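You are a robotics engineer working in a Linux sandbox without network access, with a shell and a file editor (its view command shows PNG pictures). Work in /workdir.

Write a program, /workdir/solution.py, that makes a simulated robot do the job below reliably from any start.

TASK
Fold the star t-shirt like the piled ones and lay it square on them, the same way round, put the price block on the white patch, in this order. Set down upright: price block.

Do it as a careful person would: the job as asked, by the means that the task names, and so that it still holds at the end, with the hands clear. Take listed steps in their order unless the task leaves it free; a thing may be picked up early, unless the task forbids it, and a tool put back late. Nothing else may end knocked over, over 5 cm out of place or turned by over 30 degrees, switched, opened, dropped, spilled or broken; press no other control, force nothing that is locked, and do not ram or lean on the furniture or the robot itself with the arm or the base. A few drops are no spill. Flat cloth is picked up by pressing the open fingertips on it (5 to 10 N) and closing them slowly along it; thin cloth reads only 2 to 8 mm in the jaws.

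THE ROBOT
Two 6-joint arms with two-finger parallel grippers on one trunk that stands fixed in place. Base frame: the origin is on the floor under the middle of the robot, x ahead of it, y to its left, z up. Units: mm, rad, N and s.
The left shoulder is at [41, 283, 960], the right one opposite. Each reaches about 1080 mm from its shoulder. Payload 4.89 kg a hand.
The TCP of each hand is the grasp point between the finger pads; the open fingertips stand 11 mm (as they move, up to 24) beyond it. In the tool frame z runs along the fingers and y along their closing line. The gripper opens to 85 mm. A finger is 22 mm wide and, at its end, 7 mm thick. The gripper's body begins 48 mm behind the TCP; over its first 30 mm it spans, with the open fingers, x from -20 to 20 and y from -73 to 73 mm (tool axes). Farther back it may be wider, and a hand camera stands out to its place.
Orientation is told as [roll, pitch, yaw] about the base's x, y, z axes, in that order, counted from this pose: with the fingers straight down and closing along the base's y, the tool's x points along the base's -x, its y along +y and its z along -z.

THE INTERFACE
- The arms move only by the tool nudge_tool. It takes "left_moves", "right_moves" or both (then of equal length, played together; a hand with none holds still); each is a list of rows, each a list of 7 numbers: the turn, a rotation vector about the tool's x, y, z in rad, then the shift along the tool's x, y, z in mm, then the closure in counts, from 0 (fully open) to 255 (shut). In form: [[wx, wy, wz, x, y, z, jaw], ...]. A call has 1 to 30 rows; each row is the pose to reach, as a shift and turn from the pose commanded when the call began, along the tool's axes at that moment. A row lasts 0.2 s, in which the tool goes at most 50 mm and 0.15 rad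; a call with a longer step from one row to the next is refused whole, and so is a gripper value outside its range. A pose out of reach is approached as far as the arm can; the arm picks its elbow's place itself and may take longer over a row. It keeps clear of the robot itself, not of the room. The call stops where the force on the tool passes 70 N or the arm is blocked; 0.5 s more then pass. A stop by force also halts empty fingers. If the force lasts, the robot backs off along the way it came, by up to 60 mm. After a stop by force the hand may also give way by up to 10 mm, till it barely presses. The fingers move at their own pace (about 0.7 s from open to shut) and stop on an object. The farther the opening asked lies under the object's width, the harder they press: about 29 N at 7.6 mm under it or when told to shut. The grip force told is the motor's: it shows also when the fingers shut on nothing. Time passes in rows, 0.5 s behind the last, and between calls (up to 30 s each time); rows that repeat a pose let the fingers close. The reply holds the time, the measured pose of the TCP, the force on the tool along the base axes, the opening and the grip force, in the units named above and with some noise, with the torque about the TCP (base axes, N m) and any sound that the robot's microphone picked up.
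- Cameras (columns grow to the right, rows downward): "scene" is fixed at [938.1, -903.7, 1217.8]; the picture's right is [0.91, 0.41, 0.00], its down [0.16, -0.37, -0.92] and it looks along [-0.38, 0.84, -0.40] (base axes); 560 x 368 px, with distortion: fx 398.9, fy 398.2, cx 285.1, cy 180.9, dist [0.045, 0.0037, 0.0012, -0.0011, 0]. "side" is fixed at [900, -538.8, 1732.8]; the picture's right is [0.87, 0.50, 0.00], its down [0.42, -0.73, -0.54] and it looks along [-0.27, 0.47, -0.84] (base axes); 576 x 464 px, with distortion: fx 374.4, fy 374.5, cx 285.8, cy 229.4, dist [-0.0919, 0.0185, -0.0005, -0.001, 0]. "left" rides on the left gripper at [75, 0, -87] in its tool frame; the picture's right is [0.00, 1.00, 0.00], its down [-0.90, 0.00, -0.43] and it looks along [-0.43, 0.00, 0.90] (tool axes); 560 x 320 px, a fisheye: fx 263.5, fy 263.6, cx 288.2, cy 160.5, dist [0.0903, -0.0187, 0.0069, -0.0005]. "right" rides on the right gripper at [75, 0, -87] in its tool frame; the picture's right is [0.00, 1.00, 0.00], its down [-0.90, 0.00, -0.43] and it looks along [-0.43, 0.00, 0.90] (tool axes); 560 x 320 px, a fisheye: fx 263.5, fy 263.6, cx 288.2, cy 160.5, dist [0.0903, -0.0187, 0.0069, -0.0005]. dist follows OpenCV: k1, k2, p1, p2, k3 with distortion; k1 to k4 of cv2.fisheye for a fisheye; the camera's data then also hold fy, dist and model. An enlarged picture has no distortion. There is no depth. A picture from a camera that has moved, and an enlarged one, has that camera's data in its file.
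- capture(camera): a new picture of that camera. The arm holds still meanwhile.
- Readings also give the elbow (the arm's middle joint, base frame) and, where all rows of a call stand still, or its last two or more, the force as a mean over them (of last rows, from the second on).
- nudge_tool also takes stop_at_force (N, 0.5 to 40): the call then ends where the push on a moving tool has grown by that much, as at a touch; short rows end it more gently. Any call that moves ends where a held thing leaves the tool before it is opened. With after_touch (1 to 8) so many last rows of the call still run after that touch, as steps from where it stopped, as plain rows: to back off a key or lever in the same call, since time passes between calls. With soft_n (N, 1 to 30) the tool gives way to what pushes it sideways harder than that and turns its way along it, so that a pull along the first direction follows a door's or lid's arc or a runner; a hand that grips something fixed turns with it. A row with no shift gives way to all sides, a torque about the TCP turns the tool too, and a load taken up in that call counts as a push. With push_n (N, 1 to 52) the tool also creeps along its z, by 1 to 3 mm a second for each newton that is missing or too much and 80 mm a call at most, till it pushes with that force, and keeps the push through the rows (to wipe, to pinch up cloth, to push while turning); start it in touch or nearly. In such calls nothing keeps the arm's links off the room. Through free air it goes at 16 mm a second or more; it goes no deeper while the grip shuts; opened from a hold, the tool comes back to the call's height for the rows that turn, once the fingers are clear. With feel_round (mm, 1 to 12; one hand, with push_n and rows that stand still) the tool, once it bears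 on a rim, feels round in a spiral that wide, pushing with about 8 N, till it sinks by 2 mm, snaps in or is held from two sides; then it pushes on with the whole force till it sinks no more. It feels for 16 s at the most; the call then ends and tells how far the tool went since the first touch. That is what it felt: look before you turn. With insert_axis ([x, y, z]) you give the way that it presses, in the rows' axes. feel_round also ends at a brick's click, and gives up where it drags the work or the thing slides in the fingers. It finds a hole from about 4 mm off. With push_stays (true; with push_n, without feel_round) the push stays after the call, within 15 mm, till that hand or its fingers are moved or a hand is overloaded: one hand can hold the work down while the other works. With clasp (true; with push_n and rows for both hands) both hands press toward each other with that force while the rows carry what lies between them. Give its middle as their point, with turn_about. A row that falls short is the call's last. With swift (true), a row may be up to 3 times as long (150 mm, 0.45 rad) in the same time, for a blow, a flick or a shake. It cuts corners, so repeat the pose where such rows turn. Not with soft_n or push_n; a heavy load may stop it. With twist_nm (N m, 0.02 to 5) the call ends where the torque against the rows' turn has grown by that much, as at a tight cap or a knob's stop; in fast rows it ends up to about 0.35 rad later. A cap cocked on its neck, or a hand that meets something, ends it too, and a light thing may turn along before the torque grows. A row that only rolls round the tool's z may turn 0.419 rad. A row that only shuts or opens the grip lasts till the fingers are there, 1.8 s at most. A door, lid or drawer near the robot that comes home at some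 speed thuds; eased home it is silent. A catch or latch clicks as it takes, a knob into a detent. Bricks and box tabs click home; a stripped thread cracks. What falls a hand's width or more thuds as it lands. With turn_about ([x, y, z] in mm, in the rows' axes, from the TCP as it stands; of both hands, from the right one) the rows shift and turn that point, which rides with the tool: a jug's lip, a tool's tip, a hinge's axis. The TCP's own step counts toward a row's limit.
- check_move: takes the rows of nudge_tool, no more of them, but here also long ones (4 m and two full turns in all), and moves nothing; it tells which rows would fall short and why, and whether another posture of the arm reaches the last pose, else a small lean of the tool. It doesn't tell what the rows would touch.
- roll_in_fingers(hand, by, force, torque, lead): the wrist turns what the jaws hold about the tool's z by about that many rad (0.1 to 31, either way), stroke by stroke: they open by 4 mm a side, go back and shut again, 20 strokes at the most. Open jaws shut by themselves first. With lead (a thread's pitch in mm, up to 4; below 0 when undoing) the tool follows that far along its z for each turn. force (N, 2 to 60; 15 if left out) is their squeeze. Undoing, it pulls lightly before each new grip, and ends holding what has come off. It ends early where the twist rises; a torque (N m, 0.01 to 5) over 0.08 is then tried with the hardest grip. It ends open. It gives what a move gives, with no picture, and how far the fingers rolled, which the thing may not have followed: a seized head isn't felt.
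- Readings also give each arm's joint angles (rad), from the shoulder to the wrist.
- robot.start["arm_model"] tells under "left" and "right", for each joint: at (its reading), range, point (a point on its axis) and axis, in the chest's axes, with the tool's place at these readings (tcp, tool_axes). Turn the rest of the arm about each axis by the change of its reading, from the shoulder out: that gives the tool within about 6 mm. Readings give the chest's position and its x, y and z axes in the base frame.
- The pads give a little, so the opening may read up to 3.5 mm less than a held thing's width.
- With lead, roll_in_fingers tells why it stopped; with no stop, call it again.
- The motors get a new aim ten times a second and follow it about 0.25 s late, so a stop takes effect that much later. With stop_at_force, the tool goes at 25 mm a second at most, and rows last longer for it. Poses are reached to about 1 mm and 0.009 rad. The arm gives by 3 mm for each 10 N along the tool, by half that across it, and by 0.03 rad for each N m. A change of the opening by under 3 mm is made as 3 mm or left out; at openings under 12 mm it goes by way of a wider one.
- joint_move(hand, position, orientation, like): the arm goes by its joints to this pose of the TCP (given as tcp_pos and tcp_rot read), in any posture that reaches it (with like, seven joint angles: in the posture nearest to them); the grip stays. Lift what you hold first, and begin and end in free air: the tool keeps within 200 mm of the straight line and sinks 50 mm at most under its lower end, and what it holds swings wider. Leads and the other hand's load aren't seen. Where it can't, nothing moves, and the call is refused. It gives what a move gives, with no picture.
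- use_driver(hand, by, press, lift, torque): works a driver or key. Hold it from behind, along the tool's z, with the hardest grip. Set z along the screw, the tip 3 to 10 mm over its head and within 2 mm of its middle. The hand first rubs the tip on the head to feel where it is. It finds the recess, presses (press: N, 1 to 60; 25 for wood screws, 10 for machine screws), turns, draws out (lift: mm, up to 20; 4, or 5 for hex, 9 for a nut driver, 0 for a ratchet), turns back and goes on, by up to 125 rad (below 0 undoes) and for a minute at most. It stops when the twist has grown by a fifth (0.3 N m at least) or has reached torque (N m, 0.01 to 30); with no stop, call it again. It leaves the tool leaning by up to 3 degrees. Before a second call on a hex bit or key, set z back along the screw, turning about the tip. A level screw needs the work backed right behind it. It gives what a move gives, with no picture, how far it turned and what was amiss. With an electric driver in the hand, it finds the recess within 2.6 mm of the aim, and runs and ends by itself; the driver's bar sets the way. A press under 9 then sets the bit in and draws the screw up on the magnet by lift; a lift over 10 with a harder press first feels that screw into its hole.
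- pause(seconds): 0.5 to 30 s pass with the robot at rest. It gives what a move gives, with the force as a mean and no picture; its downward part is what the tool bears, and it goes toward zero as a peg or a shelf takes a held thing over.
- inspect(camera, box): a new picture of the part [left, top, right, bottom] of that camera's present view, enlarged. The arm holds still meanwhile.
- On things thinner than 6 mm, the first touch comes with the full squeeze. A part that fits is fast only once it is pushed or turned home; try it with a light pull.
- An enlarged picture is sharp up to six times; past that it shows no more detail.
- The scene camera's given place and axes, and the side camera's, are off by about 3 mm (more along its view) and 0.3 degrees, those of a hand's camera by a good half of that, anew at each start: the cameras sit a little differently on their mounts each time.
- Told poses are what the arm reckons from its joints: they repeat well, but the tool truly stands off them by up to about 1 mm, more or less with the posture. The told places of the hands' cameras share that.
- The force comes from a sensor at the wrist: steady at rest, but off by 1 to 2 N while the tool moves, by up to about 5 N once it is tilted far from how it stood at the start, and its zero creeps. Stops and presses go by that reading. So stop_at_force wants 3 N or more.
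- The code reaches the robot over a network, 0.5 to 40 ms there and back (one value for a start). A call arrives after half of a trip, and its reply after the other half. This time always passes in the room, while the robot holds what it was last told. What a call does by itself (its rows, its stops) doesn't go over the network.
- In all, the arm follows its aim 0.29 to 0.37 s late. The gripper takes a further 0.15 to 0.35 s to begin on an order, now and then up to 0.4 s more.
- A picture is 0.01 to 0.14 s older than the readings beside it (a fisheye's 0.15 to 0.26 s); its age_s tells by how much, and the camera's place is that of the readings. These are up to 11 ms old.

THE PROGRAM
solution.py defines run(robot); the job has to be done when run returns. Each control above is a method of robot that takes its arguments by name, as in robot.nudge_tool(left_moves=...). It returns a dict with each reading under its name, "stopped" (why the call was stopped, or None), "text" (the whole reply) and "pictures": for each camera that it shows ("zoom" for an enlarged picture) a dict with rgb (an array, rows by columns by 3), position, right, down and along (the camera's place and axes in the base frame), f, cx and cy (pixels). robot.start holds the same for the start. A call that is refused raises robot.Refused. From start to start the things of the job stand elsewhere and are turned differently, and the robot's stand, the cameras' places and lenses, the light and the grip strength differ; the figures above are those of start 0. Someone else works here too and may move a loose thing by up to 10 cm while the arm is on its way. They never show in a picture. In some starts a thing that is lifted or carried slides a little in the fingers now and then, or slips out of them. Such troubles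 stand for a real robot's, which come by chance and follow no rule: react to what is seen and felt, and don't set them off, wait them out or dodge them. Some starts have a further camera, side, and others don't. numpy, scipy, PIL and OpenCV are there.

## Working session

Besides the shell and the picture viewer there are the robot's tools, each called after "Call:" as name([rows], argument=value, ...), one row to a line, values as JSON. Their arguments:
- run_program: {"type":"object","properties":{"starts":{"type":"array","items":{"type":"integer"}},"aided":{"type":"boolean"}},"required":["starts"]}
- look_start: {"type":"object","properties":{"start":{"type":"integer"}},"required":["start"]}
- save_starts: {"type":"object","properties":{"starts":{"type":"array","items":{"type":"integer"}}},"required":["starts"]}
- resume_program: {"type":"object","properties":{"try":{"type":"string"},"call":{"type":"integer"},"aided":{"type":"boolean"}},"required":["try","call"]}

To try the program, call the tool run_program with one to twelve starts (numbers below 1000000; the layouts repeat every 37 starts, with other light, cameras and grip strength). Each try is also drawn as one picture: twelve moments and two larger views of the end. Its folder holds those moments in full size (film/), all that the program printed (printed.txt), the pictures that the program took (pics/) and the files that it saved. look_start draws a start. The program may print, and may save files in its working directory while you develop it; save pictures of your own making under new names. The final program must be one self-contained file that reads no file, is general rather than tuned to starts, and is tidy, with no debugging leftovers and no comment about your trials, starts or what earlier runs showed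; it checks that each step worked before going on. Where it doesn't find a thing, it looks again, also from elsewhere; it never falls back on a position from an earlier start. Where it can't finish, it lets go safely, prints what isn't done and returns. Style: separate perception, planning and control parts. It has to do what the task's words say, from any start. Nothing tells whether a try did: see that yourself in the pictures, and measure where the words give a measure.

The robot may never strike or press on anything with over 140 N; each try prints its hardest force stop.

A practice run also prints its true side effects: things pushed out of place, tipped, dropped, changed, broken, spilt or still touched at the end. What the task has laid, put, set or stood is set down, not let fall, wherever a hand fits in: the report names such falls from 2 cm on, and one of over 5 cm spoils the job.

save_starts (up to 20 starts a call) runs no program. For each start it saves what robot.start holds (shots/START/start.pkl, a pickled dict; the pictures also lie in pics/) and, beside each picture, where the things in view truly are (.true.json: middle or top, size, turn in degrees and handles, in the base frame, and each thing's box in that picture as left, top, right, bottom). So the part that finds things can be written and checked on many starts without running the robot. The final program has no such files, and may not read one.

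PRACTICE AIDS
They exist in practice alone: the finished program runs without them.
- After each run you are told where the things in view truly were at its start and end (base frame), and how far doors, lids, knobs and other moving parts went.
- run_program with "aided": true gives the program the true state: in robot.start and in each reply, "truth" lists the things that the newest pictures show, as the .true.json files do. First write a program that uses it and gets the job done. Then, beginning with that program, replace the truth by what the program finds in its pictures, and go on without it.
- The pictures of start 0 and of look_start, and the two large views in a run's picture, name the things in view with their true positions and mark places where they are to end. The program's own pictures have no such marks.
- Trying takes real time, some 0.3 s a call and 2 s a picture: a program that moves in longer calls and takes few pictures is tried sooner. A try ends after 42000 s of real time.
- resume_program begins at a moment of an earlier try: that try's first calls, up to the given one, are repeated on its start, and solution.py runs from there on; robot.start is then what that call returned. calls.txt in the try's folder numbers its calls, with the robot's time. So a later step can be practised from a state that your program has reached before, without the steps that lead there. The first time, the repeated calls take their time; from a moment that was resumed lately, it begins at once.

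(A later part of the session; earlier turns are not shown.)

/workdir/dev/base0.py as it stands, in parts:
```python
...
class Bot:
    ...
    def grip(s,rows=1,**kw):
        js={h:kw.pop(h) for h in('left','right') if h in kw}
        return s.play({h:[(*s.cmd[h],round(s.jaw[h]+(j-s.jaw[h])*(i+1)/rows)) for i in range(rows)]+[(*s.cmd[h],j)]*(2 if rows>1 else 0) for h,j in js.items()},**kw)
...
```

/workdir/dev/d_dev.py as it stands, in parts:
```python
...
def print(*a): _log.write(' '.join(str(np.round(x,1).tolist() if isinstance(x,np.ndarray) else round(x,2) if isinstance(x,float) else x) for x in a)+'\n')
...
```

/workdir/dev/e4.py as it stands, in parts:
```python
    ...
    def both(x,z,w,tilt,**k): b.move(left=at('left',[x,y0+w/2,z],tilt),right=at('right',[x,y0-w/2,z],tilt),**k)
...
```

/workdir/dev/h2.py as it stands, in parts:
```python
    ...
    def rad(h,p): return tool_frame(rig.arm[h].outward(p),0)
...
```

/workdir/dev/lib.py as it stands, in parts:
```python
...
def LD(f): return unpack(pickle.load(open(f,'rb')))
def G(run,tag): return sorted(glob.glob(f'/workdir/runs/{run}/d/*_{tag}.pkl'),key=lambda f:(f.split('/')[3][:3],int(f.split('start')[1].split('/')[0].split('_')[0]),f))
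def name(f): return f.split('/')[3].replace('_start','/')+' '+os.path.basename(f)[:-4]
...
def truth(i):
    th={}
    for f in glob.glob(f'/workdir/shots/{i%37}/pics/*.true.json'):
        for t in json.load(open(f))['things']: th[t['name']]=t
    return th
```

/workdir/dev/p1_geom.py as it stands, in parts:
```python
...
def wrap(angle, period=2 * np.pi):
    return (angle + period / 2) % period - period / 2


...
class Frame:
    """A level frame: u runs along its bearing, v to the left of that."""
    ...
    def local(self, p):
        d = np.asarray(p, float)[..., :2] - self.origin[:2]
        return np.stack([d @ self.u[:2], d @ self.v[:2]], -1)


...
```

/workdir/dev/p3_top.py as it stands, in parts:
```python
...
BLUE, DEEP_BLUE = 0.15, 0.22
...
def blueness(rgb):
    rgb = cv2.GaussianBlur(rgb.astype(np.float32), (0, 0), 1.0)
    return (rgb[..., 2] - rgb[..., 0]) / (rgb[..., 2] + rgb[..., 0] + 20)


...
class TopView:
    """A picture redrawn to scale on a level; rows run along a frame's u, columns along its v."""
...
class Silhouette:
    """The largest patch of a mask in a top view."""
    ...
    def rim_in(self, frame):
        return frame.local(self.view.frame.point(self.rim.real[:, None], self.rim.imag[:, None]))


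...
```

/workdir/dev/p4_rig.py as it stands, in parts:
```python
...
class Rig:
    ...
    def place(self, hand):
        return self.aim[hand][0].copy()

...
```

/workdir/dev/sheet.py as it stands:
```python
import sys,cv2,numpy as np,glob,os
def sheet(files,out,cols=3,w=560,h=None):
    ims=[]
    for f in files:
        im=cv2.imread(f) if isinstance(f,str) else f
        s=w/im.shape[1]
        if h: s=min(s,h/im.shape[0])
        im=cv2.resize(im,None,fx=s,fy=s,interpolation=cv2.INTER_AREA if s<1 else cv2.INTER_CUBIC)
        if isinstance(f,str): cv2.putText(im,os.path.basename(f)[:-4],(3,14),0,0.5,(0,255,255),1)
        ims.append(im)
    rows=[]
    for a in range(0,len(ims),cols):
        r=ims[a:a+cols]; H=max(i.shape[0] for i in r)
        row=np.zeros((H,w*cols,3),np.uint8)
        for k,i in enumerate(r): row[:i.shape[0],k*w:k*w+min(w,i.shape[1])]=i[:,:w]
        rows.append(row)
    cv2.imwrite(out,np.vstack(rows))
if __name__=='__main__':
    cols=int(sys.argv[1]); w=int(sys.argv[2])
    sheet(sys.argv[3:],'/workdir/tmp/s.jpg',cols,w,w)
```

```bash
cd /workdir; cat > tmp/t4.py <<'E'
import sys,time,re; sys.path.insert(0,'/workdir/dev')
from lib import *
exec(open('/workdir/dev/p3_top.py').read())
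for f in G('017_*','near_left'):
    s=int(name(f).split('/')[1].split()[0]); d=LD(f); th=truth(s); t=th['white tub']; U=Frame(t['centre'],wrap(np.radians(t['yaw']+90),np.pi))
    v=TopView(d['pics'][1],U,(-150,150),(-170,170),780); sil=Silhouette(v,blueness(v.rgb)>BLUE); r=sil.rim_in(U)
    k=sil.depth.argmax()
    print(s,'truth',U.local(th['blue star t-shirt']['centre']).round(),'centroid',np.round([v.u[sil.mask].mean(),v.v[sil.mask].mean()]),'box',((r.min(0)+r.max(0))/2).round(),'deep',v.u.flat[k].round(),v.v.flat[k].round(),sil.area)
E
python3 tmp/t4.py; for d in runs/016_* runs/017_*; do echo $(basename $d) $(grep -E "^TARGET" $d/log.txt | awk '{print $2,$NF}') $(grep -E "^fit" $d/log.txt | cut -d' ' -f2-6) $(grep -E "^um" $d/log.txt) $(grep -E "^star" $d/log.txt | cut -d' ' -f2-4) $(grep -E "^hem" $d/log.txt) $(grep -E "^half -" $d/log.txt | head -1| cut -d' ' -f2-7); done
```

```text
2888 truth [6. 3.] centroid [-3.  6.] box [-2.  2.] deep -15.0 31.0 25625.25
2932 truth [6. 3.] centroid [4. 2.] box [ 2. -2.] deep 22.0 -14.0 25695.0
2977 truth [6. 3.] centroid [0. 5.] box [1. 1.] deep 21.0 -10.0 25924.5
3001 truth [6. 3.] centroid [-4.  8.] box [-2.  4.] deep 18.0 -14.0 26221.5
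3045 truth [7. 3.] centroid [-2.  3.] box [-2. -1.] deep 16.0 -11.0 26111.25
3094 truth [6. 3.] centroid [-0.  1.] box [-1. -3.] deep 20.0 -14.0 25805.25
3113 truth [6. 4.] centroid [-0.  5.] box [-1.  0.] deep 20.0 -5.0 26700.75
3158 truth [6. 3.] centroid [-1.  3.] box [-1. -1.] deep 18.0 -12.0 27218.25
3207 truth [7. 3.] centroid [-0.  2.] box [-1. -3.] deep 20.0 -14.0 25582.5
3226 truth [6. 4.] centroid [-1.  6.] box [-1.  2.] deep 18.0 -8.0 26502.75
3272 truth [6. 3.] centroid [0. 6.] box [1. 2.] deep -12.0 31.0 26421.75
3319 truth [6. 4.] centroid [-3.  9.] box [-1.  5.] deep 18.0 -12.0 26289.0
016_start2444 0.95 0.72 [82.4, 249.5] -140.25 um 324 [91.4, 169.6] -86.52 hem -432.21 mid edges -134.21 153.65 -92.38 fold -212.1 -0.04 end 21.7
016_start2488 1.0 0.76 [61.1, 219.4] -134.6 um 316 [88.0, 157.2] -88.78 hem -434.38 mid edges -138.7 162 -92.7 fold -213.37 -0.03 end 4.65
016_start2533 0.95 0.78 [56.6, 224.5] -135.61 um 315 [91.5, 152.2] -90.34 hem -437.34 mid edges -149.35 161.27 -91.39 fold -220.74 -0.04 end -3.29
016_start2557 0.99 0.77 [75.5, 232.2] -138.41 um 329 [85.8, 168.8] -90.88 hem -435.1 mid edges -136.66 161.89 -93.56 fold -210.45 -0.05 end 15.47
016_start2601 1.0 0.7 [76.0, 246.9] -140.79 um 320 [100.1, 167.7] -83.74 hem -424.97 mid edges -141.03 155.59 -91.2 fold -213.25 -0.01 end 5.9
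016_start2650
016_start2669 1.0 0.42 [66.9, 240.3] -138.81 um 327 [86.8, 183.2] -89.63 hem -414.65 mid edges -119.5 159.48
016_start2714 1.0 0.81 [59.6, 227.2] -136.26 um 314 [83.8, 170.9] -89.07 hem -431.28 mid edges -121.71 154.83 -94.14 fold -209.1 -0.02 end 13.74
016_start2763 0.98 0.49 [73.8, 210.4] -132.93 um 327 [103.7, 156.2] -87.7 hem -434.64 mid edges -136.42 158.73 -93.15 fold -214.08 -0.04 end 2.65
016_start2782 0.94 0.73 [75.9, 252.2] -141.24
016_start2828 0.93 0.7 [84.2, 245.9] -139.8 um 325 [94.5, 158.3] -86.32 hem -421.39 mid edges -149.46 160.02 -88.41 fold -211.22 0.0 end 13.16
016_start2875 0.99 0.69 [73.8, 245.5] -142.33 um 322 [97.5, 166.8] -86.58 hem -431.97 mid edges -139.49 162 -91.59 fold -209.52 -0.05 end 28.79
017_start2888 3 260.07 1 440.27 0.99 0.7 [73.1, 234.6] -138.14 um 324 [93.3, 161.6] -86.08 hem -433.93 mid edges -134.26 158.18 -90.96 fold -230.42 -0.0 end -28.0
017_start2932 3 287.11 2 432.06 3 443.65 3 440.44 0 448.45 0.59 0.63 [46.4, 259.0] -148.37 0.55 0.59 [129.8, 221.3] -136.32 0.72 0.5 [250.1, 169.1] -117.93 um 316
017_start2977 3 293.44 1 438.4 1.0 0.74 [53.5, 233.4] -137.11 um 315 [93.0, 166.0] -85.0 hem -433.04 mid edges -132.81 157.82 -90.02 fold -227.52 0.01 end -28.91
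017_start3001 3 267.65 1 440.18 1.0 0.71 [73.5, 233.7] -137.53 um 329 [108.3, 172.8] -83.25 hem -427.48 mid edges -133.46 158.69 -91.6 fold -227.89 -0.01 end -27.35
017_start3045 3 255.04 2 440.91 0 451.68 0 461.7 0 461.8 0.64 0.42 [8.7, 260.1] 210.23 0.75 0.87 [84.8, 514.2] 132.42 0.79 0.89 [84.3, 514.1] 132.14
017_start3094 3 287.12 1 450.21 1.0 0.67 [64.8, 237.9] -139.73 um 322 [78.5, 177.8] -90.5 hem -423.01 mid edges -130.59 160.12 -94.25 fold -221.02 -0.04 end -8.16
017_start3113 3 256.86 1 440.2 1.0 0.71 [76.5, 244.8] -140.71 um 327 [82.2, 192.7] -93.61 hem -408.74 mid edges -122.57 155.83 -92.6 fold -226.87 -0.0 end -15.2
017_start3158 3 286.77 1 449.95 1.0 0.83 [57.6, 246.2] -141.04 um 314 [82.5, 156.7] -87.88 hem -434.14 mid edges -154.96 161.4 -90.46 fold -225.93 0.0 end -26.75
017_start3207 3 284.83 2 428.08 0 445.76 0 457.06 0 456.56 0.65 0.66 [52.6, 260.1] -148.66 0.47 0.93 [-12.3, 346.4] -189.3 0.34 0.93 [42.8, 451.7] 151.11
017_start3226 3 254.1 1 439.6 1.0 0.77 [73.2, 262.5] -145.22 um 321 [95.0, 165.0] -85.34 hem -430.34 mid edges -148.79 158.15 -90.39 fold -226.11 -0.0 end -17.7
017_start3272 3 255.05 1 439.43 1.0 0.72 [68.5, 249.7] -141.02 um 325 [98.7, 172.6] -85.83 hem -426.74 mid edges -149.87 156.39 -91.53 fold -224.1 -0.03 end -17.08
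017_start3319 3 262.04 1 431.91 0.93 0.68 [88.8, 265.6] -144.3 um 322 [60.8, 200.3] -95.44 hem -404.7 mid edges -136.05 149.89 -92.1 fold -221.88 -0.04 end -9.48
```

```bash
cd /workdir/dev; cat > f1_geom.py <<'E'
"""Folds the star t-shirt onto the pile, then sets the price block on the white patch.

The tub is slid aside to make room. The shirt is passed from hand to hand by its lowest tips till
the hands hold two opposite corners, laid down askew, taken by a shoulder and the hem corner below
it, and spread chest up. It is doubled at the waist, pinched on the line of one side fold, and laid
on the pile in a to-and-fro stroke that turns both sides under. The tub then goes back.

Lengths are in mm and angles in rad. A bearing is an angle about the vertical, from the base's x.
"""
import cv2
import numpy as np
from scipy import ndimage, optimize
from scipy.spatial.transform import Rotation

HANDS = ("left", "right")
OTHER = {"left": "right", "right": "left"}
SIDE = {"left": 1, "right": -1}
UP = np.array([0.0, 0.0, 1.0])
FINGERS_DOWN = np.diag([-1.0, 1.0, -1.0])
JAW_WIDTH, PAD_HALF_WIDTH = 85.0, 11.0
CAMERA_IN_TOOL, CAMERA_SLANT = np.array([75.0, 0.0, -87.0]), 0.445

# Sizes of the things, along u and v of their frames, and their heights.
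PATCH_SIZE, BLOCK_SIZE, TUB_SIZE = np.array([45, 80]), np.array([26, 52]), np.array([217, 267])
BOARD_HALF_WIDTH, BOARD_HEIGHT, BLOCK_HEIGHT, TUB_HEIGHT = 120.0, 8.0, 30.0, 80.0

# The shirt's frame lies midway between the collar's tips, with u towards the collar.
# Half of its outline runs from the middle of the neck round to the middle of the hem.
HALF_OUTLINE = [(-13, 0), (-10, 28), (0, 54), (-15, 73), (-25, 100), (-51, 155), (-68, 185), (-113, 253),
                (-198, 201), (-187, 163), (-440, 159), (-440, 0)]
SHOULDER, ARMPIT, HEM = 4, 9, 11
SHIRT_LENGTH, SHIRT_HALF_WIDTH, STAR_DEPTH, STAR_RADIUS = 440.0, 160.0, 161.0, 57.0


class Trouble(Exception):
    """A step did not work out."""


# --------------------------------------------------------------------------
# Geometry
# --------------------------------------------------------------------------

def unit(v):
    return np.asarray(v, float) / (np.linalg.norm(v) + 1e-12)


def dist(a, b):
    return float(np.linalg.norm(np.subtract(a, b)))


def turn(vector):
    """Rotation matrix of a rotation vector."""
    return cv2.Rodrigues(np.asarray(vector, float))[0]


def rotvec(matrix):
    return Rotation.from_matrix(matrix).as_rotvec()


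def wrap(angle, period=2 * np.pi):
    return (angle + period / 2) % period - period / 2


def bearing(v):
    return float(np.arctan2(v[1], v[0]))


def heading(angle):
    return np.array([np.cos(angle), np.sin(angle), 0.0])


def at_height(p, z):
    return np.array([p[0], p[1], z], float)


def tool_frame(direction, tilt=0.0):
    """Fingers leaning by tilt towards the bearing direction, with the jaws closing level across it."""
    return turn(UP * direction) @ turn([0, -tilt, 0]) @ FINGERS_DOWN


def tip_reach(gap):
    """How far the fingertips stand beyond the TCP at an opening."""
    return 11.0 + 13.0 * (1 - (gap / JAW_WIDTH) ** 1.7)


class Frame:
    """A level frame: u runs along its bearing, v to the left of that, z up."""

    def __init__(self, origin, angle):
        self.origin, self.angle = np.array(origin, float), float(angle)
        self.u, self.v = heading(angle), heading(angle + np.pi / 2)

    def point(self, u, v, z=0.0):
        return self.origin + u * self.u + v * self.v + z * UP

    def local(self, p):
        d = np.asarray(p, float) - self.origin
        return np.stack([d @ self.u, d @ self.v], -1)

    def at(self, u, v, angle=0.0):
        """The frame with its origin at (u, v) of this one, turned by angle."""
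        return Frame(self.point(u, v), self.angle + angle)

    def under(self, p, angle=0.0):
        return self.at(*self.local(p), angle)


class Kinematics:
    """One arm's joints, to tell beforehand whether a pose can be reached."""

    JOINTS = [0, 1, 3, 4, 5, 6]

    def __init__(self, model, chest):
        self.rest = np.array(model["at"])[self.JOINTS]
        self.limits = np.array(model["range"])[self.JOINTS] + [0.08, -0.08]
        self.limits[2, 0] = 0.25  # the elbow stays a little bent
        self.points = np.array(model["point"])[self.JOINTS] + chest
        self.axes = np.array([unit(a) for a in model["axis"]])[self.JOINTS]
        self.tcp = np.array(model["tcp"]) + chest
        self.tool = Rotation.from_matrix(np.array(model["tool_axes"]).T).as_matrix()
        self.base = self.points[0]

    def forward(self, q):
        rot, shift, points, axes = np.eye(3), np.zeros(3), [], []
        for point, axis, angle in zip(self.points, self.axes, q - self.rest):
            points.append(rot @ point + shift)
            axes.append(rot @ axis)
            step = turn(axis * angle)
            shift = rot @ (point - step @ point) + shift
            rot = rot @ step
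        return rot @ self.tcp + shift, rot @ self.tool, np.array(points), np.array(axes)

    def solve(self, p, rot):
        """Joint angles for a pose, or None."""
        q = self.rest.copy()
        for _ in range(40):
            now, now_rot, points, axes = self.forward(q)
            error = np.r_[(p - now) / 300, cv2.Rodrigues(rot @ now_rot.T)[0].ravel()]
            if np.abs(error).max() < 2e-3:
                return q
            jac = np.vstack([np.cross(axes, now - points).T / 300, axes.T])
            step = jac.T @ np.linalg.solve(jac @ jac.T + 1e-3 * np.eye(6), error)
            q = np.clip(q + step * min(1, 0.5 / np.abs(step).max()), *self.limits.T)
        return None

    def reaches(self, p, rot):
        """Whether a pose can be reached with a little to spare."""
        return self.solve(p + 6 * heading(self.outward(p)), rot) is not None

    def outward(self, p):
        """Bearing from the arm's base to a point."""
        return bearing(p - self.base)

    def radius(self, p):
        return np.linalg.norm((p - self.base)[..., :2], axis=-1)
E
cat > f2_see.py <<'E'


# --------------------------------------------------------------------------
# Perception
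# --------------------------------------------------------------------------

BLUE, DEEP_BLUE = 0.15, 0.22


def project(pic, points):
    """Pixels (column, row) of points in a hand camera's picture, fisheye or enlarged."""
    d = np.asarray(points, float) - pic["position"]
    x, y, z = d @ pic["right"], d @ pic["down"], d @ pic["along"]
    if pic.get("model") == "fisheye":
        r = np.hypot(x, y) + 1e-9
        t = np.minimum(np.arctan2(r, z), 1.5)
        scale = t * np.polyval([*pic["dist"][::-1], 1], t**2) / r
    else:
        scale = 1 / np.maximum(z, 1e-3)
    pixels = np.stack([pic["cx"] + pic["f"] * x * scale, pic["cy"] + pic.get("fy", pic["f"]) * y * scale], -1)
    return np.clip(pixels, -1e4, 1e4)


def ray(pic, pixel):
    """The direction through a pixel of a fisheye picture."""
    lens = np.array([[pic["f"], 0, pic["cx"]], [0, pic["fy"], pic["cy"]], [0, 0, 1]])
    x, y = cv2.fisheye.undistortPoints(np.array([[pixel]], float), lens, np.array(pic["dist"], float)).ravel()
    return unit(np.array([x, y, 1]) @ [pic["right"], pic["down"], pic["along"]])


def triangulate(pics, directions):
    """Where rays from the pictures' cameras meet, or None if they pass each other."""
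    across = [np.eye(3) - np.outer(d, d) for d in directions]
    point = np.linalg.solve(sum(across), sum(m @ pic["position"] for m, pic in zip(across, pics)))
    miss = max(np.linalg.norm(m @ (point - pic["position"])) for m, pic in zip(across, pics))
    return point if miss < 15 else None


def blueness(rgb):
    rgb = cv2.GaussianBlur(rgb.astype(np.float32), (0, 0), 1.0)
    return (rgb[..., 2] - rgb[..., 0]) / (rgb[..., 2] + rgb[..., 0] + 20)


def largest(mask, structure=None):
    """The largest connected part of a mask."""
    labels, count = ndimage.label(mask, structure)
    return labels == np.bincount(labels.ravel())[1:].argmax() + 1 if count else mask


def resample(line, step=3.0):
    """Evenly spaced points along a line of complex points."""
    run = np.r_[0, np.cumsum(np.abs(np.diff(line)))]
    at = np.arange(0, run[-1], step)
    return np.interp(at, run, line.real) + 1j * np.interp(at, run, line.imag)


def outline(first, last):
    """A stretch of the shirt's outline between two corners; those on its right side count below zero."""
    half = np.array([complex(*p) for p in HALF_OUTLINE])
    return resample(np.r_[half[:0:-1].conj(), half][HEM + first:HEM + last + 1])


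class TopView:
    """A picture redrawn to scale at the height z of a frame; rows run along its u, columns along its v."""

    def __init__(self, pic, frame, u_range, v_range, z=0.0, step=1.5):
        self.frame, self.step = frame, step
        self.u, self.v = np.meshgrid(np.arange(*u_range, step), np.arange(*v_range, step), indexing="ij")
        self.points = frame.point(self.u[..., None], self.v[..., None])
        pixels = project(pic, self.points + z * UP).astype(np.float32)
        self.rgb = cv2.remap(pic["rgb"], pixels[..., 0], pixels[..., 1], cv2.INTER_LINEAR)
        self.seen = ((pixels >= 0) & (pixels <= np.array(pic["rgb"].shape[1::-1]) - 1)).all(-1)

    def sample(self, image, points):
        """An image's values at complex points (u + iv)."""
        cells = [(points.real - self.u[0, 0]) / self.step, (points.imag - self.v[0, 0]) / self.step]
        return ndimage.map_coordinates(image, cells, order=1, mode="nearest")

    def beyond(self, frame, size):
        """How far each cell lies outside a rectangle; below zero inside it."""
        return (np.abs(frame.local(self.points)) - size / 2).max(-1)


class Silhouette:
    """The largest stretch of blue cloth in a top view, or in a part of it."""

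    def __init__(self, view, within=True):
        blue = ndimage.binary_opening((blueness(view.rgb) > BLUE) & within, iterations=2)
        self.view, self.mask = view, ndimage.binary_fill_holes(largest(blue))
        self.area = self.mask.sum() * view.step**2
        inner, outer = (ndimage.distance_transform_edt(m) for m in (self.mask, ~self.mask))
        self.depth = ndimage.gaussian_filter(inner - outer, 0.8) * view.step

    def middle(self):
        return self.view.points[self.mask].mean(0)

    def rim(self):
        """The boundary as complex points (u + iv), anticlockwise."""
        if self.area < 2000:
            raise Trouble("no shirt is in view")
        cells = cv2.findContours(self.mask.astype(np.uint8), cv2.RETR_EXTERNAL, cv2.CHAIN_APPROX_NONE)[0][0][:, 0]
        rim = ndimage.gaussian_filter1d((self.view.u + 1j * self.view.v)[cells[:, 1], cells[:, 0]], 1.5, mode="wrap")
        return resample(rim if np.sum((rim.conj() * np.roll(rim, -1)).imag) > 0 else rim[::-1])

    def rim_in(self, frame):
        rim = self.rim()[:, None]
        return frame.local(self.view.frame.point(rim.real, rim.imag))

    def fit(self, shape):
        """The frame in which a stretch of outline lies best on the rim, and the share of it that does."""
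        rim, middle = self.rim(), shape.mean()
        stretches = rim[(np.arange(len(rim))[:, None] + np.arange(len(shape))) % len(rim)]
        centres = stretches.mean(1)

        def gaps(x):
            return self.view.sample(self.depth, x[0] + 1j * x[1] + np.exp(1j * x[2]) * (shape - middle))

        guesses = np.stack([centres.real, centres.imag, np.angle(stretches @ (shape - middle).conj())])
        cost = np.minimum(np.abs(gaps(guesses[..., None])), 15).mean(1)
        lows = np.flatnonzero(cost == ndimage.minimum_filter1d(cost, 9, mode="wrap"))
        best = min((optimize.least_squares(gaps, guesses[:, i], loss="cauchy", f_scale=2.5, x_scale=[1, 1, 0.01])
                    for i in lows[np.argsort(cost[lows])[:5]]), key=lambda fit: fit.cost)
        u, v, angle = best.x
        origin = u + 1j * v - np.exp(1j * angle) * middle
        return self.view.frame.at(origin.real, origin.imag, angle), np.mean(np.abs(best.fun) < 5)


def find_star(view, about):
    """The shirt's frame as told by the star on its chest, near the bearing about, or None."""
    tint, cells = blueness(view.rgb), view.u + 1j * view.v
    printed = np.clip((DEEP_BLUE - tint) / 0.14, 0, 1)
    on_cloth = ndimage.uniform_filter(printed, int(130 / view.step)) < 0.55
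    core = np.where(on_cloth, ndimage.gaussian_filter(tint, 6 / view.step), 1)
    yellow = np.clip(core.min() + 0.2 - tint, 0, None) * (np.abs(cells - cells.flat[core.argmin()]) < 25)
    if core.min() > 0 or not yellow.any():
        return None
    middle = np.average(cells, weights=yellow)
    weight = printed * (np.abs(cells - middle) < STAR_RADIUS - 9)
    five_points = np.sum(weight * (cells - middle)**5) / np.sum(weight * np.abs(cells - middle)**5)
    if abs(five_points) < 0.45:
        return None
    angle = about + wrap(view.frame.angle + np.angle(five_points) / 5 - about, 0.4 * np.pi)
    return view.frame.at(middle.real, middle.imag, angle - view.frame.angle).at(STAR_DEPTH, 0)


def lowest_tip(pics, top, floor, step=4.0):
    """The lowest tip of the shirt that hangs from top, carved from level pictures; of two, the nearer one."""
    across = np.arange(-180, 181, step)
    heights = np.arange(floor, top[2] - 120, step)
    grid = np.stack(np.meshgrid(top[0] + across, top[1] + across, heights, indexing="ij"), -1)
    cells = np.arange(grid.size // 3)
    for pic in pics:
        blue = blueness(pic["rgb"]) > DEEP_BLUE
        openings = cv2.GaussianBlur(pic["rgb"], (0, 0), 1.0).max(-1) < 35
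        cloth = ndimage.binary_dilation(blue, iterations=30, mask=blue | openings)
        swaying = ndimage.maximum_filter1d(cloth, 9, axis=1)
        pixels = project(pic, grid.reshape(-1, 3)[cells])
        cells = cells[ndimage.map_coordinates(swaying, pixels.T[::-1], order=0)]
    solid = np.zeros(grid.shape[:3], bool)
    solid.flat[cells] = True
    body = largest(solid, np.ones((3, 3, 3)))
    if body.sum() * step**3 < 2e4:
        return None
    low = np.flatnonzero(body.any((0, 1)))[0]
    labels, count = ndimage.label(body[..., low:low + 4], np.ones((3, 3, 3)))
    tips = []
    for k in range(1, count + 1):
        part = grid[..., low:low + 4, :][labels == k]
        z = part[:, 2].min()
        tips.append(at_height(np.average(part, 0, np.exp((z - part[:, 2]) / 2.5)), z))
    return min(tips, key=lambda p: p[2] + 0.1 * dist(p, pics[-1]["position"]))


def against_ring(depth):
    inside, ring = depth > 0, (depth <= 0) & (depth > -9)
    return inside / inside.sum() - ring / ring.sum()


def along_outline(depth):
    line = np.exp(-(depth / 2.5)**2)
    return line / line.sum()


def find_rectangle(view, size, layers, least, rounding=0.0, within=True):
    """The frame of the rectangle that fits a top view best, or None if its score is under least.

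    A layer is an image with a function that weighs its cells by their depth in the rectangle."""
    reach = int((np.hypot(*size) / 2 + 10) / view.step)
    span = np.arange(-reach, reach + 1) * view.step

    def scores(angle):
        cells = (span[:, None] + 1j * span) * np.exp(-1j * angle)
        a, b = np.abs(cells.real) - size[0] / 2 + rounding, np.abs(cells.imag) - size[1] / 2 + rounding
        depth = rounding - np.hypot(np.maximum(a, 0), np.maximum(b, 0)) - np.minimum(np.maximum(a, b), 0)
        total = sum(cv2.filter2D(image.astype(np.float32), -1, weigh(depth)) for image, weigh in layers)
        return total * (view.seen & within)

    angle = 0.0
    for turns in np.linspace(-np.pi / 2, np.pi / 2, 40), np.linspace(-0.06, 0.06, 9):
        angle = max(angle + turns, key=lambda a: scores(a).max())
    score = scores(angle)
    best = score.argmax()
    return view.frame.at(view.u.flat[best], view.v.flat[best], angle) if score.max() > least else None


def find_patch(view):
    """The white patch's frame, or None."""
    white = np.log(view.rgb.min(-1) + 20.0) - np.abs(blueness(view.rgb))
    return find_rectangle(view, PATCH_SIZE, [(white, against_ring)], 0.5)


def find_tub(view):
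    """The frame of the tub, whose rim shows as a thin white line, or None."""
    white = np.log(view.rgb.min(-1) + 20.0)
    thin = np.minimum(white - ndimage.grey_opening(white, int(11 / view.step) | 1), 0.2)
    return find_rectangle(view, TUB_SIZE, [(thin, along_outline)], 0.05, 18)


def find_block(view):
    """The frame of the price block, whose top is redder than the table and sharply edged, or None."""
    light = np.log(cv2.GaussianBlur(view.rgb.astype(np.float32), (0, 0), 1.0 / view.step) + 10)
    warmth = light[..., 0] - light[..., 2]
    wood = warmth[view.seen & (warmth > 0.1)]
    redder = np.clip((warmth - (np.median(wood) if wood.size else 0)) / 0.12, 0, 1)
    slope = np.linalg.norm(np.gradient(light, view.step, axis=(0, 1)), axis=0).max(-1)
    cloth = ndimage.binary_fill_holes(blueness(view.rgb) > BLUE)
    layers = [(redder, against_ring), (np.minimum(slope / 0.03, 1), along_outline)]
    return find_rectangle(view, BLOCK_SIZE, layers, 1.15, 2, ~cloth)


def find_edge(view):
    """The frame whose v axis is the last long straight edge as u grows, where the table begins, or None."""
    change = ndimage.gaussian_filter(np.log(view.rgb + 10.0), (3 / view.step, 6 / view.step, 0), order=(1, 0, 0))
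    inside = ndimage.binary_erosion(view.seen, iterations=8, border_value=1)
    sharpness = np.linalg.norm(change, axis=-1) / view.step * inside
    middle, slopes = view.v[0].mean(), np.arange(-0.2, 0.2, 0.005)
    scores = np.array([np.percentile(view.sample(sharpness, view.u + slope * (view.v - middle) + 1j * view.v), 30, 1)
                       for slope in slopes])
    best = scores.max(0)
    peaks = np.flatnonzero((best == ndimage.maximum_filter1d(best, 9)) & (best > max(0.018, 0.35 * best.max())))
    if not peaks.size:
        return None
    return view.frame.at(view.u[peaks[-1], 0], middle, -np.arctan(slopes[scores[:, peaks[-1]].argmax()]))


def find_board(pics):
    """From two high pictures: the frame that points from the white patch to the star on the pile, and how
    much higher that star lies. None if they don't show both."""
    directions = []
    for pic in pics:
        blue = blueness(pic["rgb"]) > BLUE
        print_on_cloth = largest(ndimage.binary_fill_holes(blue) & ~blue)
        if print_on_cloth.sum() < 50:
            return None
        directions.append(ray(pic, ndimage.center_of_mass(print_on_cloth)[::-1]))
    star = triangulate(pics, directions)
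    if star is None:
        return None
    patches = [find_patch(TopView(pic, Frame(star - 40 * UP, 0), (-190, 190), (-190, 190), step=2.0)) for pic in pics]
    if None in patches:
        return None
    patch = triangulate(pics, [unit(p.origin - pic["position"]) for p, pic in zip(patches, pics)])
    return None if patch is None else (Frame(patch, bearing(star - patch)), star[2] - patch[2])


def find_pile(view):
    """The pile's frame and size, and the frame of its top shirt, or None."""
    shirt = find_star(view, view.frame.angle)
    if shirt is None:
        return None
    rim = Silhouette(view).rim_in(shirt)
    return shirt.at(*(rim.max(0) + rim.min(0)) / 2), np.ptp(rim, axis=0), shirt


def misfit(view, site):
    """By how much the top shirt sticks out past the pile or lies off the place of the one below it."""
    shirt = find_star(view, site.pile.angle)
    if shirt is None:
        return np.inf
    overhang = (np.abs(Silhouette(view).rim_in(site.pile)) - site.pile_size / 2).max()
    offsets = [site.pile_shirt.local(shirt.point(u, 0)) - [u, 0] for u in (0, -site.pile_size[0])]
    return max(overhang, np.abs(offsets).max())
E
cat > f3_plan.py <<'E'


# --------------------------------------------------------------------------
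# Planning. A waypoint is (TCP, orientation, opening); what it leaves out or gives as None is kept.
# A grip is (fingertips, orientation), and an arm leans outwards from it as far as its reach needs.
# --------------------------------------------------------------------------

HANG_HEIGHT = 580.0
SIDE_FOLD = -95.0

# Where the two ends of the pinched side fold go over the pile, as (v, z): out to the left while the
# loose side settles, then back to the right.
STROKE = {"waist": [(5, 335), (174, 168), (60, 110), (-20, 55), (-88, 24)],
          "collar": [(-25, 335), (144, 168), (60, 110), (-20, 55), (-72, 24)]}


class Site:
    """What stands where. The table's frame lies on its near edge, abreast of the patch, with u onto the table."""

    def __init__(self, table, table_end, patch, pile, tub):
        self.table, self.table_end, self.patch, self.tub = table, table_end, patch, tub
        self.pile, self.pile_size, self.pile_shirt = pile

    def tub_aside(self):
        """Where the tub is out of the way and still stands safely."""
        return self.table.at(np.clip(self.table.local(self.tub.origin)[0], 190, 260), self.table_end - 72)

    def under_block(self, block):
        """The block's frame at the height of what it stands on."""
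        u, v = self.patch.local(block.origin)
        support = self.patch if u > -PATCH_SIZE[0] and abs(v) < BOARD_HALF_WIDTH else self.table
        return support.under(block.origin, block.angle - support.angle)


def lean(arm, tip, rot, least=0.0, gap=0.0):
    """The waypoint for a grip."""
    axis = np.cross(heading(arm.outward(tip)), UP)
    for tilt in np.arange(least, 1.45, 0.05):
        leaning = turn(axis * tilt) @ rot
        if arm.reaches(tip - leaning[:, 2] * tip_reach(gap), leaning):
            return tip - leaning[:, 2] * tip_reach(gap), leaning, gap
    raise Trouble("a place is out of reach")


def least_tilt(arm, tip, direction, start=0.0):
    """The least tilt along a bearing, from start on, at which the fingers reach a point from above; or None."""
    outwards = np.sign(np.cos(arm.outward(tip) - direction))
    for tilt in start + outwards * np.arange(0, 1.0, 0.05):
        rot = tool_frame(direction, tilt)
        if all(arm.reaches(tip + UP * z - rot[:, 2] * 22, rot) for z in (0, 60)):
            return tilt
    return None


def view_from_above(arm, points, direction):
    """The waypoint from which the hand's camera sees the points, as steeply as the reach allows."""
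    ahead, aside = heading(direction), heading(direction + np.pi / 2)
    for slope in np.arange(1.5, 0.5, -0.08):
        for distance in range(300, 700, 20):
            camera = points.mean(0) - distance * (ahead * np.cos(slope) - UP * np.sin(slope))
            angles = np.arctan2((points - camera) @ ahead, camera[2] - points[:, 2])
            if np.ptp(angles) < 0.68 and np.abs((points - camera) @ aside).max() < distance:
                break
        rot = tool_frame(direction, angles.max() - 0.1 - CAMERA_SLANT)
        if arm.reaches(camera - rot @ CAMERA_IN_TOOL + 8 * UP, rot):
            return camera - rot @ CAMERA_IN_TOOL, rot, JAW_WIDTH
    raise Trouble("a view is out of reach")


def view_from_beside(point, direction):
    """The waypoint from which the hand's camera looks level at a point."""
    rot = tool_frame(direction, np.pi / 2 - CAMERA_SLANT)
    return point - 300 * heading(direction) - rot @ CAMERA_IN_TOOL, rot, JAW_WIDTH


def parking(arms, table, hand):
    tip = table.point(0, 640 if hand == "left" else -20, 230)
    return lean(arms[hand], tip, tool_frame(table.angle), gap=JAW_WIDTH)


def hanging_place(arms, table):
    """The frame on the table over which both arms can best get at a hanging shirt."""
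    def cost(place):
        radii = [arm.radius(place.origin) for arm in arms.values()]
        return dist(place.origin, table.point(170, 300)) + 5 * (max(690 - min(radii), 0) + max(max(radii) - 950, 0))

    return min((table.at(u, v) for u in range(130, 420, 10) for v in range(0, 400, 10)), key=cost)


def abreast(frame, u, z, width, rots=None):
    """Grips on both sides of a frame's u axis."""
    return {h: (frame.point(u, SIDE[h] * width / 2, z), rots[h] if rots else tool_frame(frame.angle)) for h in HANDS}


def way_through(arms, steps):
    """Both hands' waypoints for steps of (grips, least lean)."""
    return {h: [lean(arms[h], *grips[h], least) for grips, least in steps] for h in HANDS}


def in_reach(arms, grips):
    if any(arms[h].radius(tip) > 1065 for h, (tip, _) in grips.items()):
        return False
    try:
        return bool(way_through(arms, [(grips, 0.6)]))
    except Trouble:
        return False


def ways_apart(arms, table, choices):
    """Ways for hands that work close together, for choices of (steps of grips, how far each hand leans to its side)."""
    for steps, leans in choices:
        rolls = {h: turn(table.u * -SIDE[h] * leans[h]) for h in HANDS}
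        try:
            yield {h: [lean(arms[h], grips[h][0], rolls[h] @ grips[h][1]) for grips in steps] for h in HANDS}
        except Trouble:
            continue


def askew_lay(arms, table, place, width):
    """Two ways that draw the shirt, held by opposite corners, over the table's edge and onto the table."""
    frames = [(u - 100 * angle, table.at(u, 375, -angle)) for u in range(310, 200, -10) for angle in np.arange(0, 0.4, 0.05)]
    for _, frame in sorted(frames, key=lambda item: -item[0]):
        if in_reach(arms, abreast(frame, 0, 25, width)):
            level = abreast(table.at(table.local(place.origin)[0], 355), 0, 390, width - 50)
            return (way_through(arms, [(level, 0.8), (abreast(frame, -335, 355, width - 30), 0.4)]),
                    way_through(arms, [(abreast(frame, u, z, width), least)
                                       for u, z, least in ((-325, 290, 0.3), (-85, 70, 0.2), (0, 25, 0.2))]))
    raise Trouble("the table is out of reach")


def flat_lay(arms, table, grips):
    """Two ways that lift the shirt by one side and draw it out flat towards the table's edge."""
    rots = {"left": tool_frame(table.angle), "right": tool_frame(table.angle + np.pi / 2)}
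    lane, width, held = table.at(0, 395), 368, dist(grips["left"][0], grips["right"][0]) - 4
    far = next((u for u in range(380, 200, -10) if in_reach(arms, abreast(lane, u, 380, width + 12, rots))), 200)
    raised = {h: (at_height(tip, table.origin[2] + 150), rot) for h, (tip, rot) in grips.items()}
    return (way_through(arms, [(raised, 0.2), (abreast(lane, far - 60, 400, held, rots), 0.5),
                               (abreast(lane, far, 400, width, rots), 0.6)]),
            way_through(arms, [(abreast(lane, u, z, width, rots), least)
                               for u, z, least in ((far, 370, 0.6), (100, 70, 0.4), (20, 22, 0.2))]))


class Pinch:
    """Fingers that close on cloth at a point, from an opening span, across the bearing direction.

    The finger to the right of that bearing runs lower by drop. The hand tilts along the bearing by tilt at
    least, and further the way of the sign of apart where the other hand is in its way."""

    def __init__(self, point, direction, span, drop=0.0, tilt=0.0, apart=0):
        self.point, self.direction, self.span, self.drop = point, direction, span, drop
        self.least, self.tilt, self.apart = tilt, tilt, apart

    def settle(self, arm, more):
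        """Chooses the tilt; returns whether the point can be reached."""
        self.tilt = least_tilt(arm, self.point, self.direction, self.least + more * self.apart)
        return self.tilt is not None

    def waypoint(self, lift=0.0, share=1.0):
        gap = self.span * share
        rot = turn(heading(self.direction) * self.drop / (max(gap, 14) + 7)) @ tool_frame(self.direction, self.tilt)
        lift += 0.8 * PAD_HALF_WIDTH * abs(rot[2, 0])
        return self.point + UP * lift - rot[:, 2] * tip_reach(gap), rot, gap


def waist_pinches(table, shirt, rim):
    """Where to take the spread shirt at both ends of the line that halves it."""
    waist = -213
    across = rim[np.abs(rim[:, 0] - waist) < 10, 1]
    hem = rim[np.abs(rim[:, 1]) < 60, 0].min()
    if abs(hem + SHIRT_LENGTH) > 45 or across.max() < SHIRT_HALF_WIDTH - 30 or across.min() > SIDE_FOLD - 10:
        raise Trouble("the shirt does not lie flat")
    near = max(across.min(), -SHIRT_HALF_WIDTH) + 16
    near += max(16 - table.local(shirt.point(waist, near))[0], 0)
    far = min(across.max(), SHIRT_HALF_WIDTH) - 17
    direction = shirt.angle + np.pi / 2
    return {"left": Pinch(shirt.point(waist, far, 3), direction, 32),
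            "right": Pinch(shirt.point(waist, near, 3), direction, 32, apart=1)}


def half_lay(arms, table, shirt, pinches, goal):
    """Ways that lift the shirt at its waist and lay it down doubled, chest up, with the fold's middle at goal."""
    ends = {h: shirt.local(pinch.point) for h, pinch in pinches.items()}
    start = shirt.at(*(ends["left"] + ends["right"]) / 2)
    goal = goal.at(0, shirt.local(start.origin)[1])
    width = dist(ends["left"], ends["right"]) + 6

    def grips(frame, u, z, tilted=0.0):
        return abreast(frame, u, z, width, {h: tool_frame(frame.angle + np.pi / 2, pinches[h].tilt * tilted) for h in HANDS})

    steps = [grips(start, 0, 60, 1.0), grips(start, 60, 250, 0.5), grips(goal, 260, 255),
             grips(goal, 245, 215), grips(goal, 85, 60), grips(goal, 0, 20)]
    leans = (0, 0), (0.3, 0.2), (0.55, 0.35), (0.8, 0.5)
    return ways_apart(arms, table, ((steps, dict(zip(HANDS, pair))) for pair in leans))


def side_pinches(shirt, rim):
    """Where to take the doubled shirt at both ends of a side fold, and where its waist fold lies."""
    edge = rim[(rim[:, 0] < -185) & (np.abs(rim[:, 1]) < 110)]
    if len(edge) < 50 or rim[np.abs(rim[:, 1]) < 100, 0].max() > 25:
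        raise Trouble("the shirt is not evenly doubled")
    slope, waist = np.polyfit(edge[:, 1], edge[:, 0], 1)
    if abs(slope) > 0.15 or abs(waist + SHIRT_LENGTH / 2) > 25:
        raise Trouble("the shirt is not evenly doubled")
    return {"waist": Pinch(shirt.point(waist + slope * SIDE_FOLD + 20, SIDE_FOLD, 5), shirt.angle, 34, tilt=0.3, apart=1),
            "collar": Pinch(shirt.point(-26, SIDE_FOLD, 5), shirt.angle + 0.55, 42, drop=2.5, apart=-1)}, waist


def pile_lay(arms, site, shirt, pinches, waist, hands):
    """Ways that lift the doubled shirt by its side fold, and ways that carry it to the pile and lay it there."""
    pile, near, far = site.pile, hands["waist"], hands["collar"]
    half = (dist(pinches["waist"].point, pinches["collar"].point) + 5) / 2
    start = shirt.under((pinches["waist"].point + pinches["collar"].point) / 2)
    goal = pile.at(shirt.local(start.origin)[0] - waist / 2 + 3, 0)
    twist, high = pinches["collar"].direction - shirt.angle, pile.origin[2] - start.origin[2] + 365

    def grips(frame, spots, share=0.0, back=0.0):
        """Both ends at their (v, z), with the hands that share of the way from their first tilts to their last."""
        return {near: (frame.point(-half, *spots[0]),
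                       tool_frame(frame.angle, pinches["waist"].tilt * (1 - share) + back * share)),
                far: (frame.point(half, *spots[1]),
                      tool_frame(frame.angle + twist * (1 - 0.7 * share), pinches["collar"].tilt * (1 - share)))}

    def carry(back):
        first, last = start.point(0, 110), goal.point(0, STROKE["collar"][0][0])
        swing = wrap(goal.angle - start.angle)
        steps = [grips(start.under(first + s * (last - first), s * swing), [(0, high)] * 2, s, back) for s in np.arange(1, 7) / 6]
        return steps + [grips(goal, spots, 1.0, back) for spots in zip(STROKE["waist"], STROKE["collar"])]

    rise = [grips(start, [spot] * 2) for spot in ((0, 90), (70, 220), (110, high - 30))]
    leans = (0, 0), (0.3, 0.2), (0.55, 0.35), (0.8, 0.5)
    back = min(least_tilt(arms[near], goal.point(-half, STROKE["waist"][-1][0]), pile.angle, 0.3) or 0.7, 0.7)
    choices = (back, 0, 0.3), (0.3, 0.2, 0.3), (0.15, 0.35, 0.3), (0, 0.55, 0.4), (0, 0.8, 0.5)
    return (ways_apart(arms, site.table, ((rise, dict(zip(HANDS, pair))) for pair in leans)),
            ways_apart(arms, site.table, ((carry(tilt), {near: a, far: b}) for tilt, a, b in choices)))


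def rim_grip(arm, tub):
    """The pose in which the fingers straddle the tub's right wall."""
    p = tub.point(0, -TUB_SIZE[1] / 2, TUB_HEIGHT - 8)
    tilt = least_tilt(arm, tub.point(0, -TUB_SIZE[1] / 2, TUB_HEIGHT - 30), tub.angle)
    if tilt is None:
        raise Trouble("the tub is out of reach")
    return p, tilt + 0.1
E
cat > f4_rig.py <<'E'


# --------------------------------------------------------------------------
# Control
# --------------------------------------------------------------------------

class Rig:
    """The two arms and their cameras."""

    def __init__(self, robot):
        self.robot, self.state = robot, robot.start
        chest = np.array(robot.start["chest position"], float)
        self.arms = {h: Kinematics(robot.start["arm_model"][h], chest) for h in HANDS}
        self.aim = {h: self.measured(h) for h in HANDS}
        self.opening = {h: min(self.gap(h), JAW_WIDTH) for h in HANDS}

    def measured(self, hand):
        rot = Rotation.from_euler("xyz", self.state[hand + "_tcp_rot"]).as_matrix()
        return np.array(self.state[hand + "_tcp_pos"], float), rot @ FINGERS_DOWN

    def tip(self, hand):
        p, rot = self.aim[hand]
        return p + rot[:, 2] * tip_reach(self.opening[hand])

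    def gap(self, hand):
        return self.state[hand + "_finger_gap"]

    def holds(self, hand):
        return self.opening[hand] < 1 and self.gap(hand) > 0.8

    def _call(self, control, **arguments):
        try:
            reply = getattr(self.robot, control)(**arguments)
        except self.robot.Refused as refusal:
            raise Trouble(f"the robot refused a call: {refusal}") from refusal
        if "left_tcp_pos" in reply:
            self.state = reply
        return reply

    def _rows(self, paths):
        moves = {}
        for hand, path in paths.items():
            origin, axes = self.aim[hand]
            moves[hand + "_moves"] = [[*map(float, rotvec(axes.T @ rot)), *map(float, axes.T @ (p - origin)),
                                       int(round(255 * (1 - gap / JAW_WIDTH)))] for p, rot, gap in path]
        return moves

    def route(self, ways, speed=240.0, rest=0):
        """One pose a row through the waypoints of one or both hands, which pass them together."""
        now = {h: (*self.aim[h], self.opening[h]) for h in ways}
        paths = {h: [] for h in ways}
        for k in range(max(map(len, ways.values()))):
            ahead = {}
            for hand, way in ways.items():
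                goal = (*way[min(k, len(way) - 1)], None, None)
                ahead[hand] = tuple(old if new is None else new for old, new in zip(now[hand], goal))
            spins = {h: rotvec(now[h][1].T @ ahead[h][1]) for h in ways}
            count = int(np.ceil(max(max(dist(now[h][0], ahead[h][0]) / (0.2 * speed),
                                        np.linalg.norm(spins[h]) / 0.145, 1) for h in ways)))
            for hand in ways:
                (p, rot, gap), (q, _, new_gap) = now[hand], ahead[hand]
                for s in np.arange(1, count + 1) / count:
                    paths[hand].append((p + s * (q - p), rot @ turn(s * spins[hand]), gap + s * (new_gap - gap)))
                now[hand] = paths[hand][-1]
        return {h: path + path[-1:] * rest for h, path in paths.items()}

    def play(self, paths, **options):
        """Runs the rows. With stop_at_force, returns whether a touch ended them."""
        for first in range(0, max(map(len, paths.values())), 30):
            parts = {h: path[first:first + 30] for h, path in paths.items()}
            stopped = self._call("nudge_tool", **self._rows(parts), **options)["stopped"]
            short = False
            for hand, part in parts.items():
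                p, rot, gap = part[-1]
                off = dist(self.measured(hand)[0], p) > 12
                self.aim[hand] = self.measured(hand) if stopped or off or options else (p, rot)
                self.opening[hand] = min(self.gap(hand), JAW_WIDTH) if stopped and self.gap(hand) > 30 else gap
                short |= off and not options
            if stopped and "stop_at_force" in options:
                return True
            if stopped or short:
                raise Trouble(f"a move ended early: {stopped or 'a pose is out of reach'}")
        return False

    def move(self, ways, speed=240.0, rest=0, **options):
        return self.play(self.route(ways, speed, rest), **options)

    def carry(self, ways, speed=200.0, rest=0):
        """A move with something in each moving hand, which has to be there still at its end."""
        self.move(ways, speed, rest)
        if not all(map(self.holds, ways)):
            raise Trouble("the load slipped out of a hand")

    def is_clear(self, ways):
        """Whether the arms can go these ways without getting in each other's."""
        paths = self.route(ways)
        count = max(map(len, paths.values()))
        picks = np.linspace(count - 1, 0, min(count, 30)).round().astype(int)[::-1]
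        rows = self._rows({h: [path[k] for k in picks] for h, path in paths.items()})
        return "short" not in self._call("check_move", **rows)["text"]

    def first_clear(self, choices):
        for ways in choices:
            if self.is_clear(ways):
                return ways
        raise Trouble("the arms find no clear way")

    def feel_height(self, hand, point):
        """The height of the surface a little below a point."""
        p, rot, gap = lean(self.arms[hand], point, tool_frame(self.arms[hand].outward(point)), gap=30.0)
        self.move({hand: [(p + 80 * UP, rot, gap), (p,)]})
        self.move({hand: [(p,)]}, rest=3, push_n=5)
        height = self.tip(hand)[2] - PAD_HALF_WIDTH * abs(rot[2, 0])
        pressed = self.state[hand + "_wrist_force"][2] > 2
        self.move({hand: [(p + 80 * UP,)]})
        if not pressed:
            raise Trouble("the table is not to be felt")
        return height

    def pinch(self, pinches):
        """Presses the open fingertips on cloth and closes them along it. Returns whether each hand holds some."""
        for more in (0, 0.25, 0.5):
            if not all(pinch.settle(self.arms[h], more) for h, pinch in pinches.items()):
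                raise Trouble("the cloth is out of reach")
            if self.is_clear({h: [pinch.waypoint(70), pinch.waypoint()] for h, pinch in pinches.items()}):
                break
        self.move({h: [pinch.waypoint(70)] for h, pinch in pinches.items()})
        self.move({h: [pinch.waypoint(13), pinch.waypoint()] for h, pinch in pinches.items()})
        paths = {}
        for hand, pinch in pinches.items():
            closing = [pinch.waypoint(share=share) for share in (1, 1, 0.8, 0.6, 0.42, 0, 0, 0, 0)]
            paths[hand] = [(self.aim[hand][0] + p - closing[0][0], rot, gap) for p, rot, gap in closing]
        self.play(paths, push_n=7)
        return all(map(self.holds, pinches))

    def let_go(self, hands, gap):
        """Opens the hands, draws them back along their fingers and raises them."""
        ways = {}
        for hand in hands:
            p, rot = self.aim[hand]
            above = lean(self.arms[hand], p - rot[:, 2] * 11 + UP * 100, rot, gap=gap)
            ways[hand] = [(p + UP * 0.5, None, gap), (p,), (p + UP * 0.5,), (p - rot[:, 2] * 35,), above]
        self.move(ways, speed=150)

    def capture(self, hand):
        return self._call("capture", camera=hand)["pictures"][hand]

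    def enlarge(self, hand, points):
        """An enlarged picture of the part of the hand camera's view that holds these points."""
        whole = self.capture(hand)
        pixels, size = project(whole, points), np.array(whole["rgb"].shape[1::-1])
        low = np.clip(pixels.min(0) - 25, 0, size - 30)
        high = np.clip(pixels.max(0) + 25, low + 30, size)
        return self._call("inspect", camera=hand, box=[int(x) for x in (*low, *high)])["pictures"]["zoom"]
E
```

```text
(no output)
```

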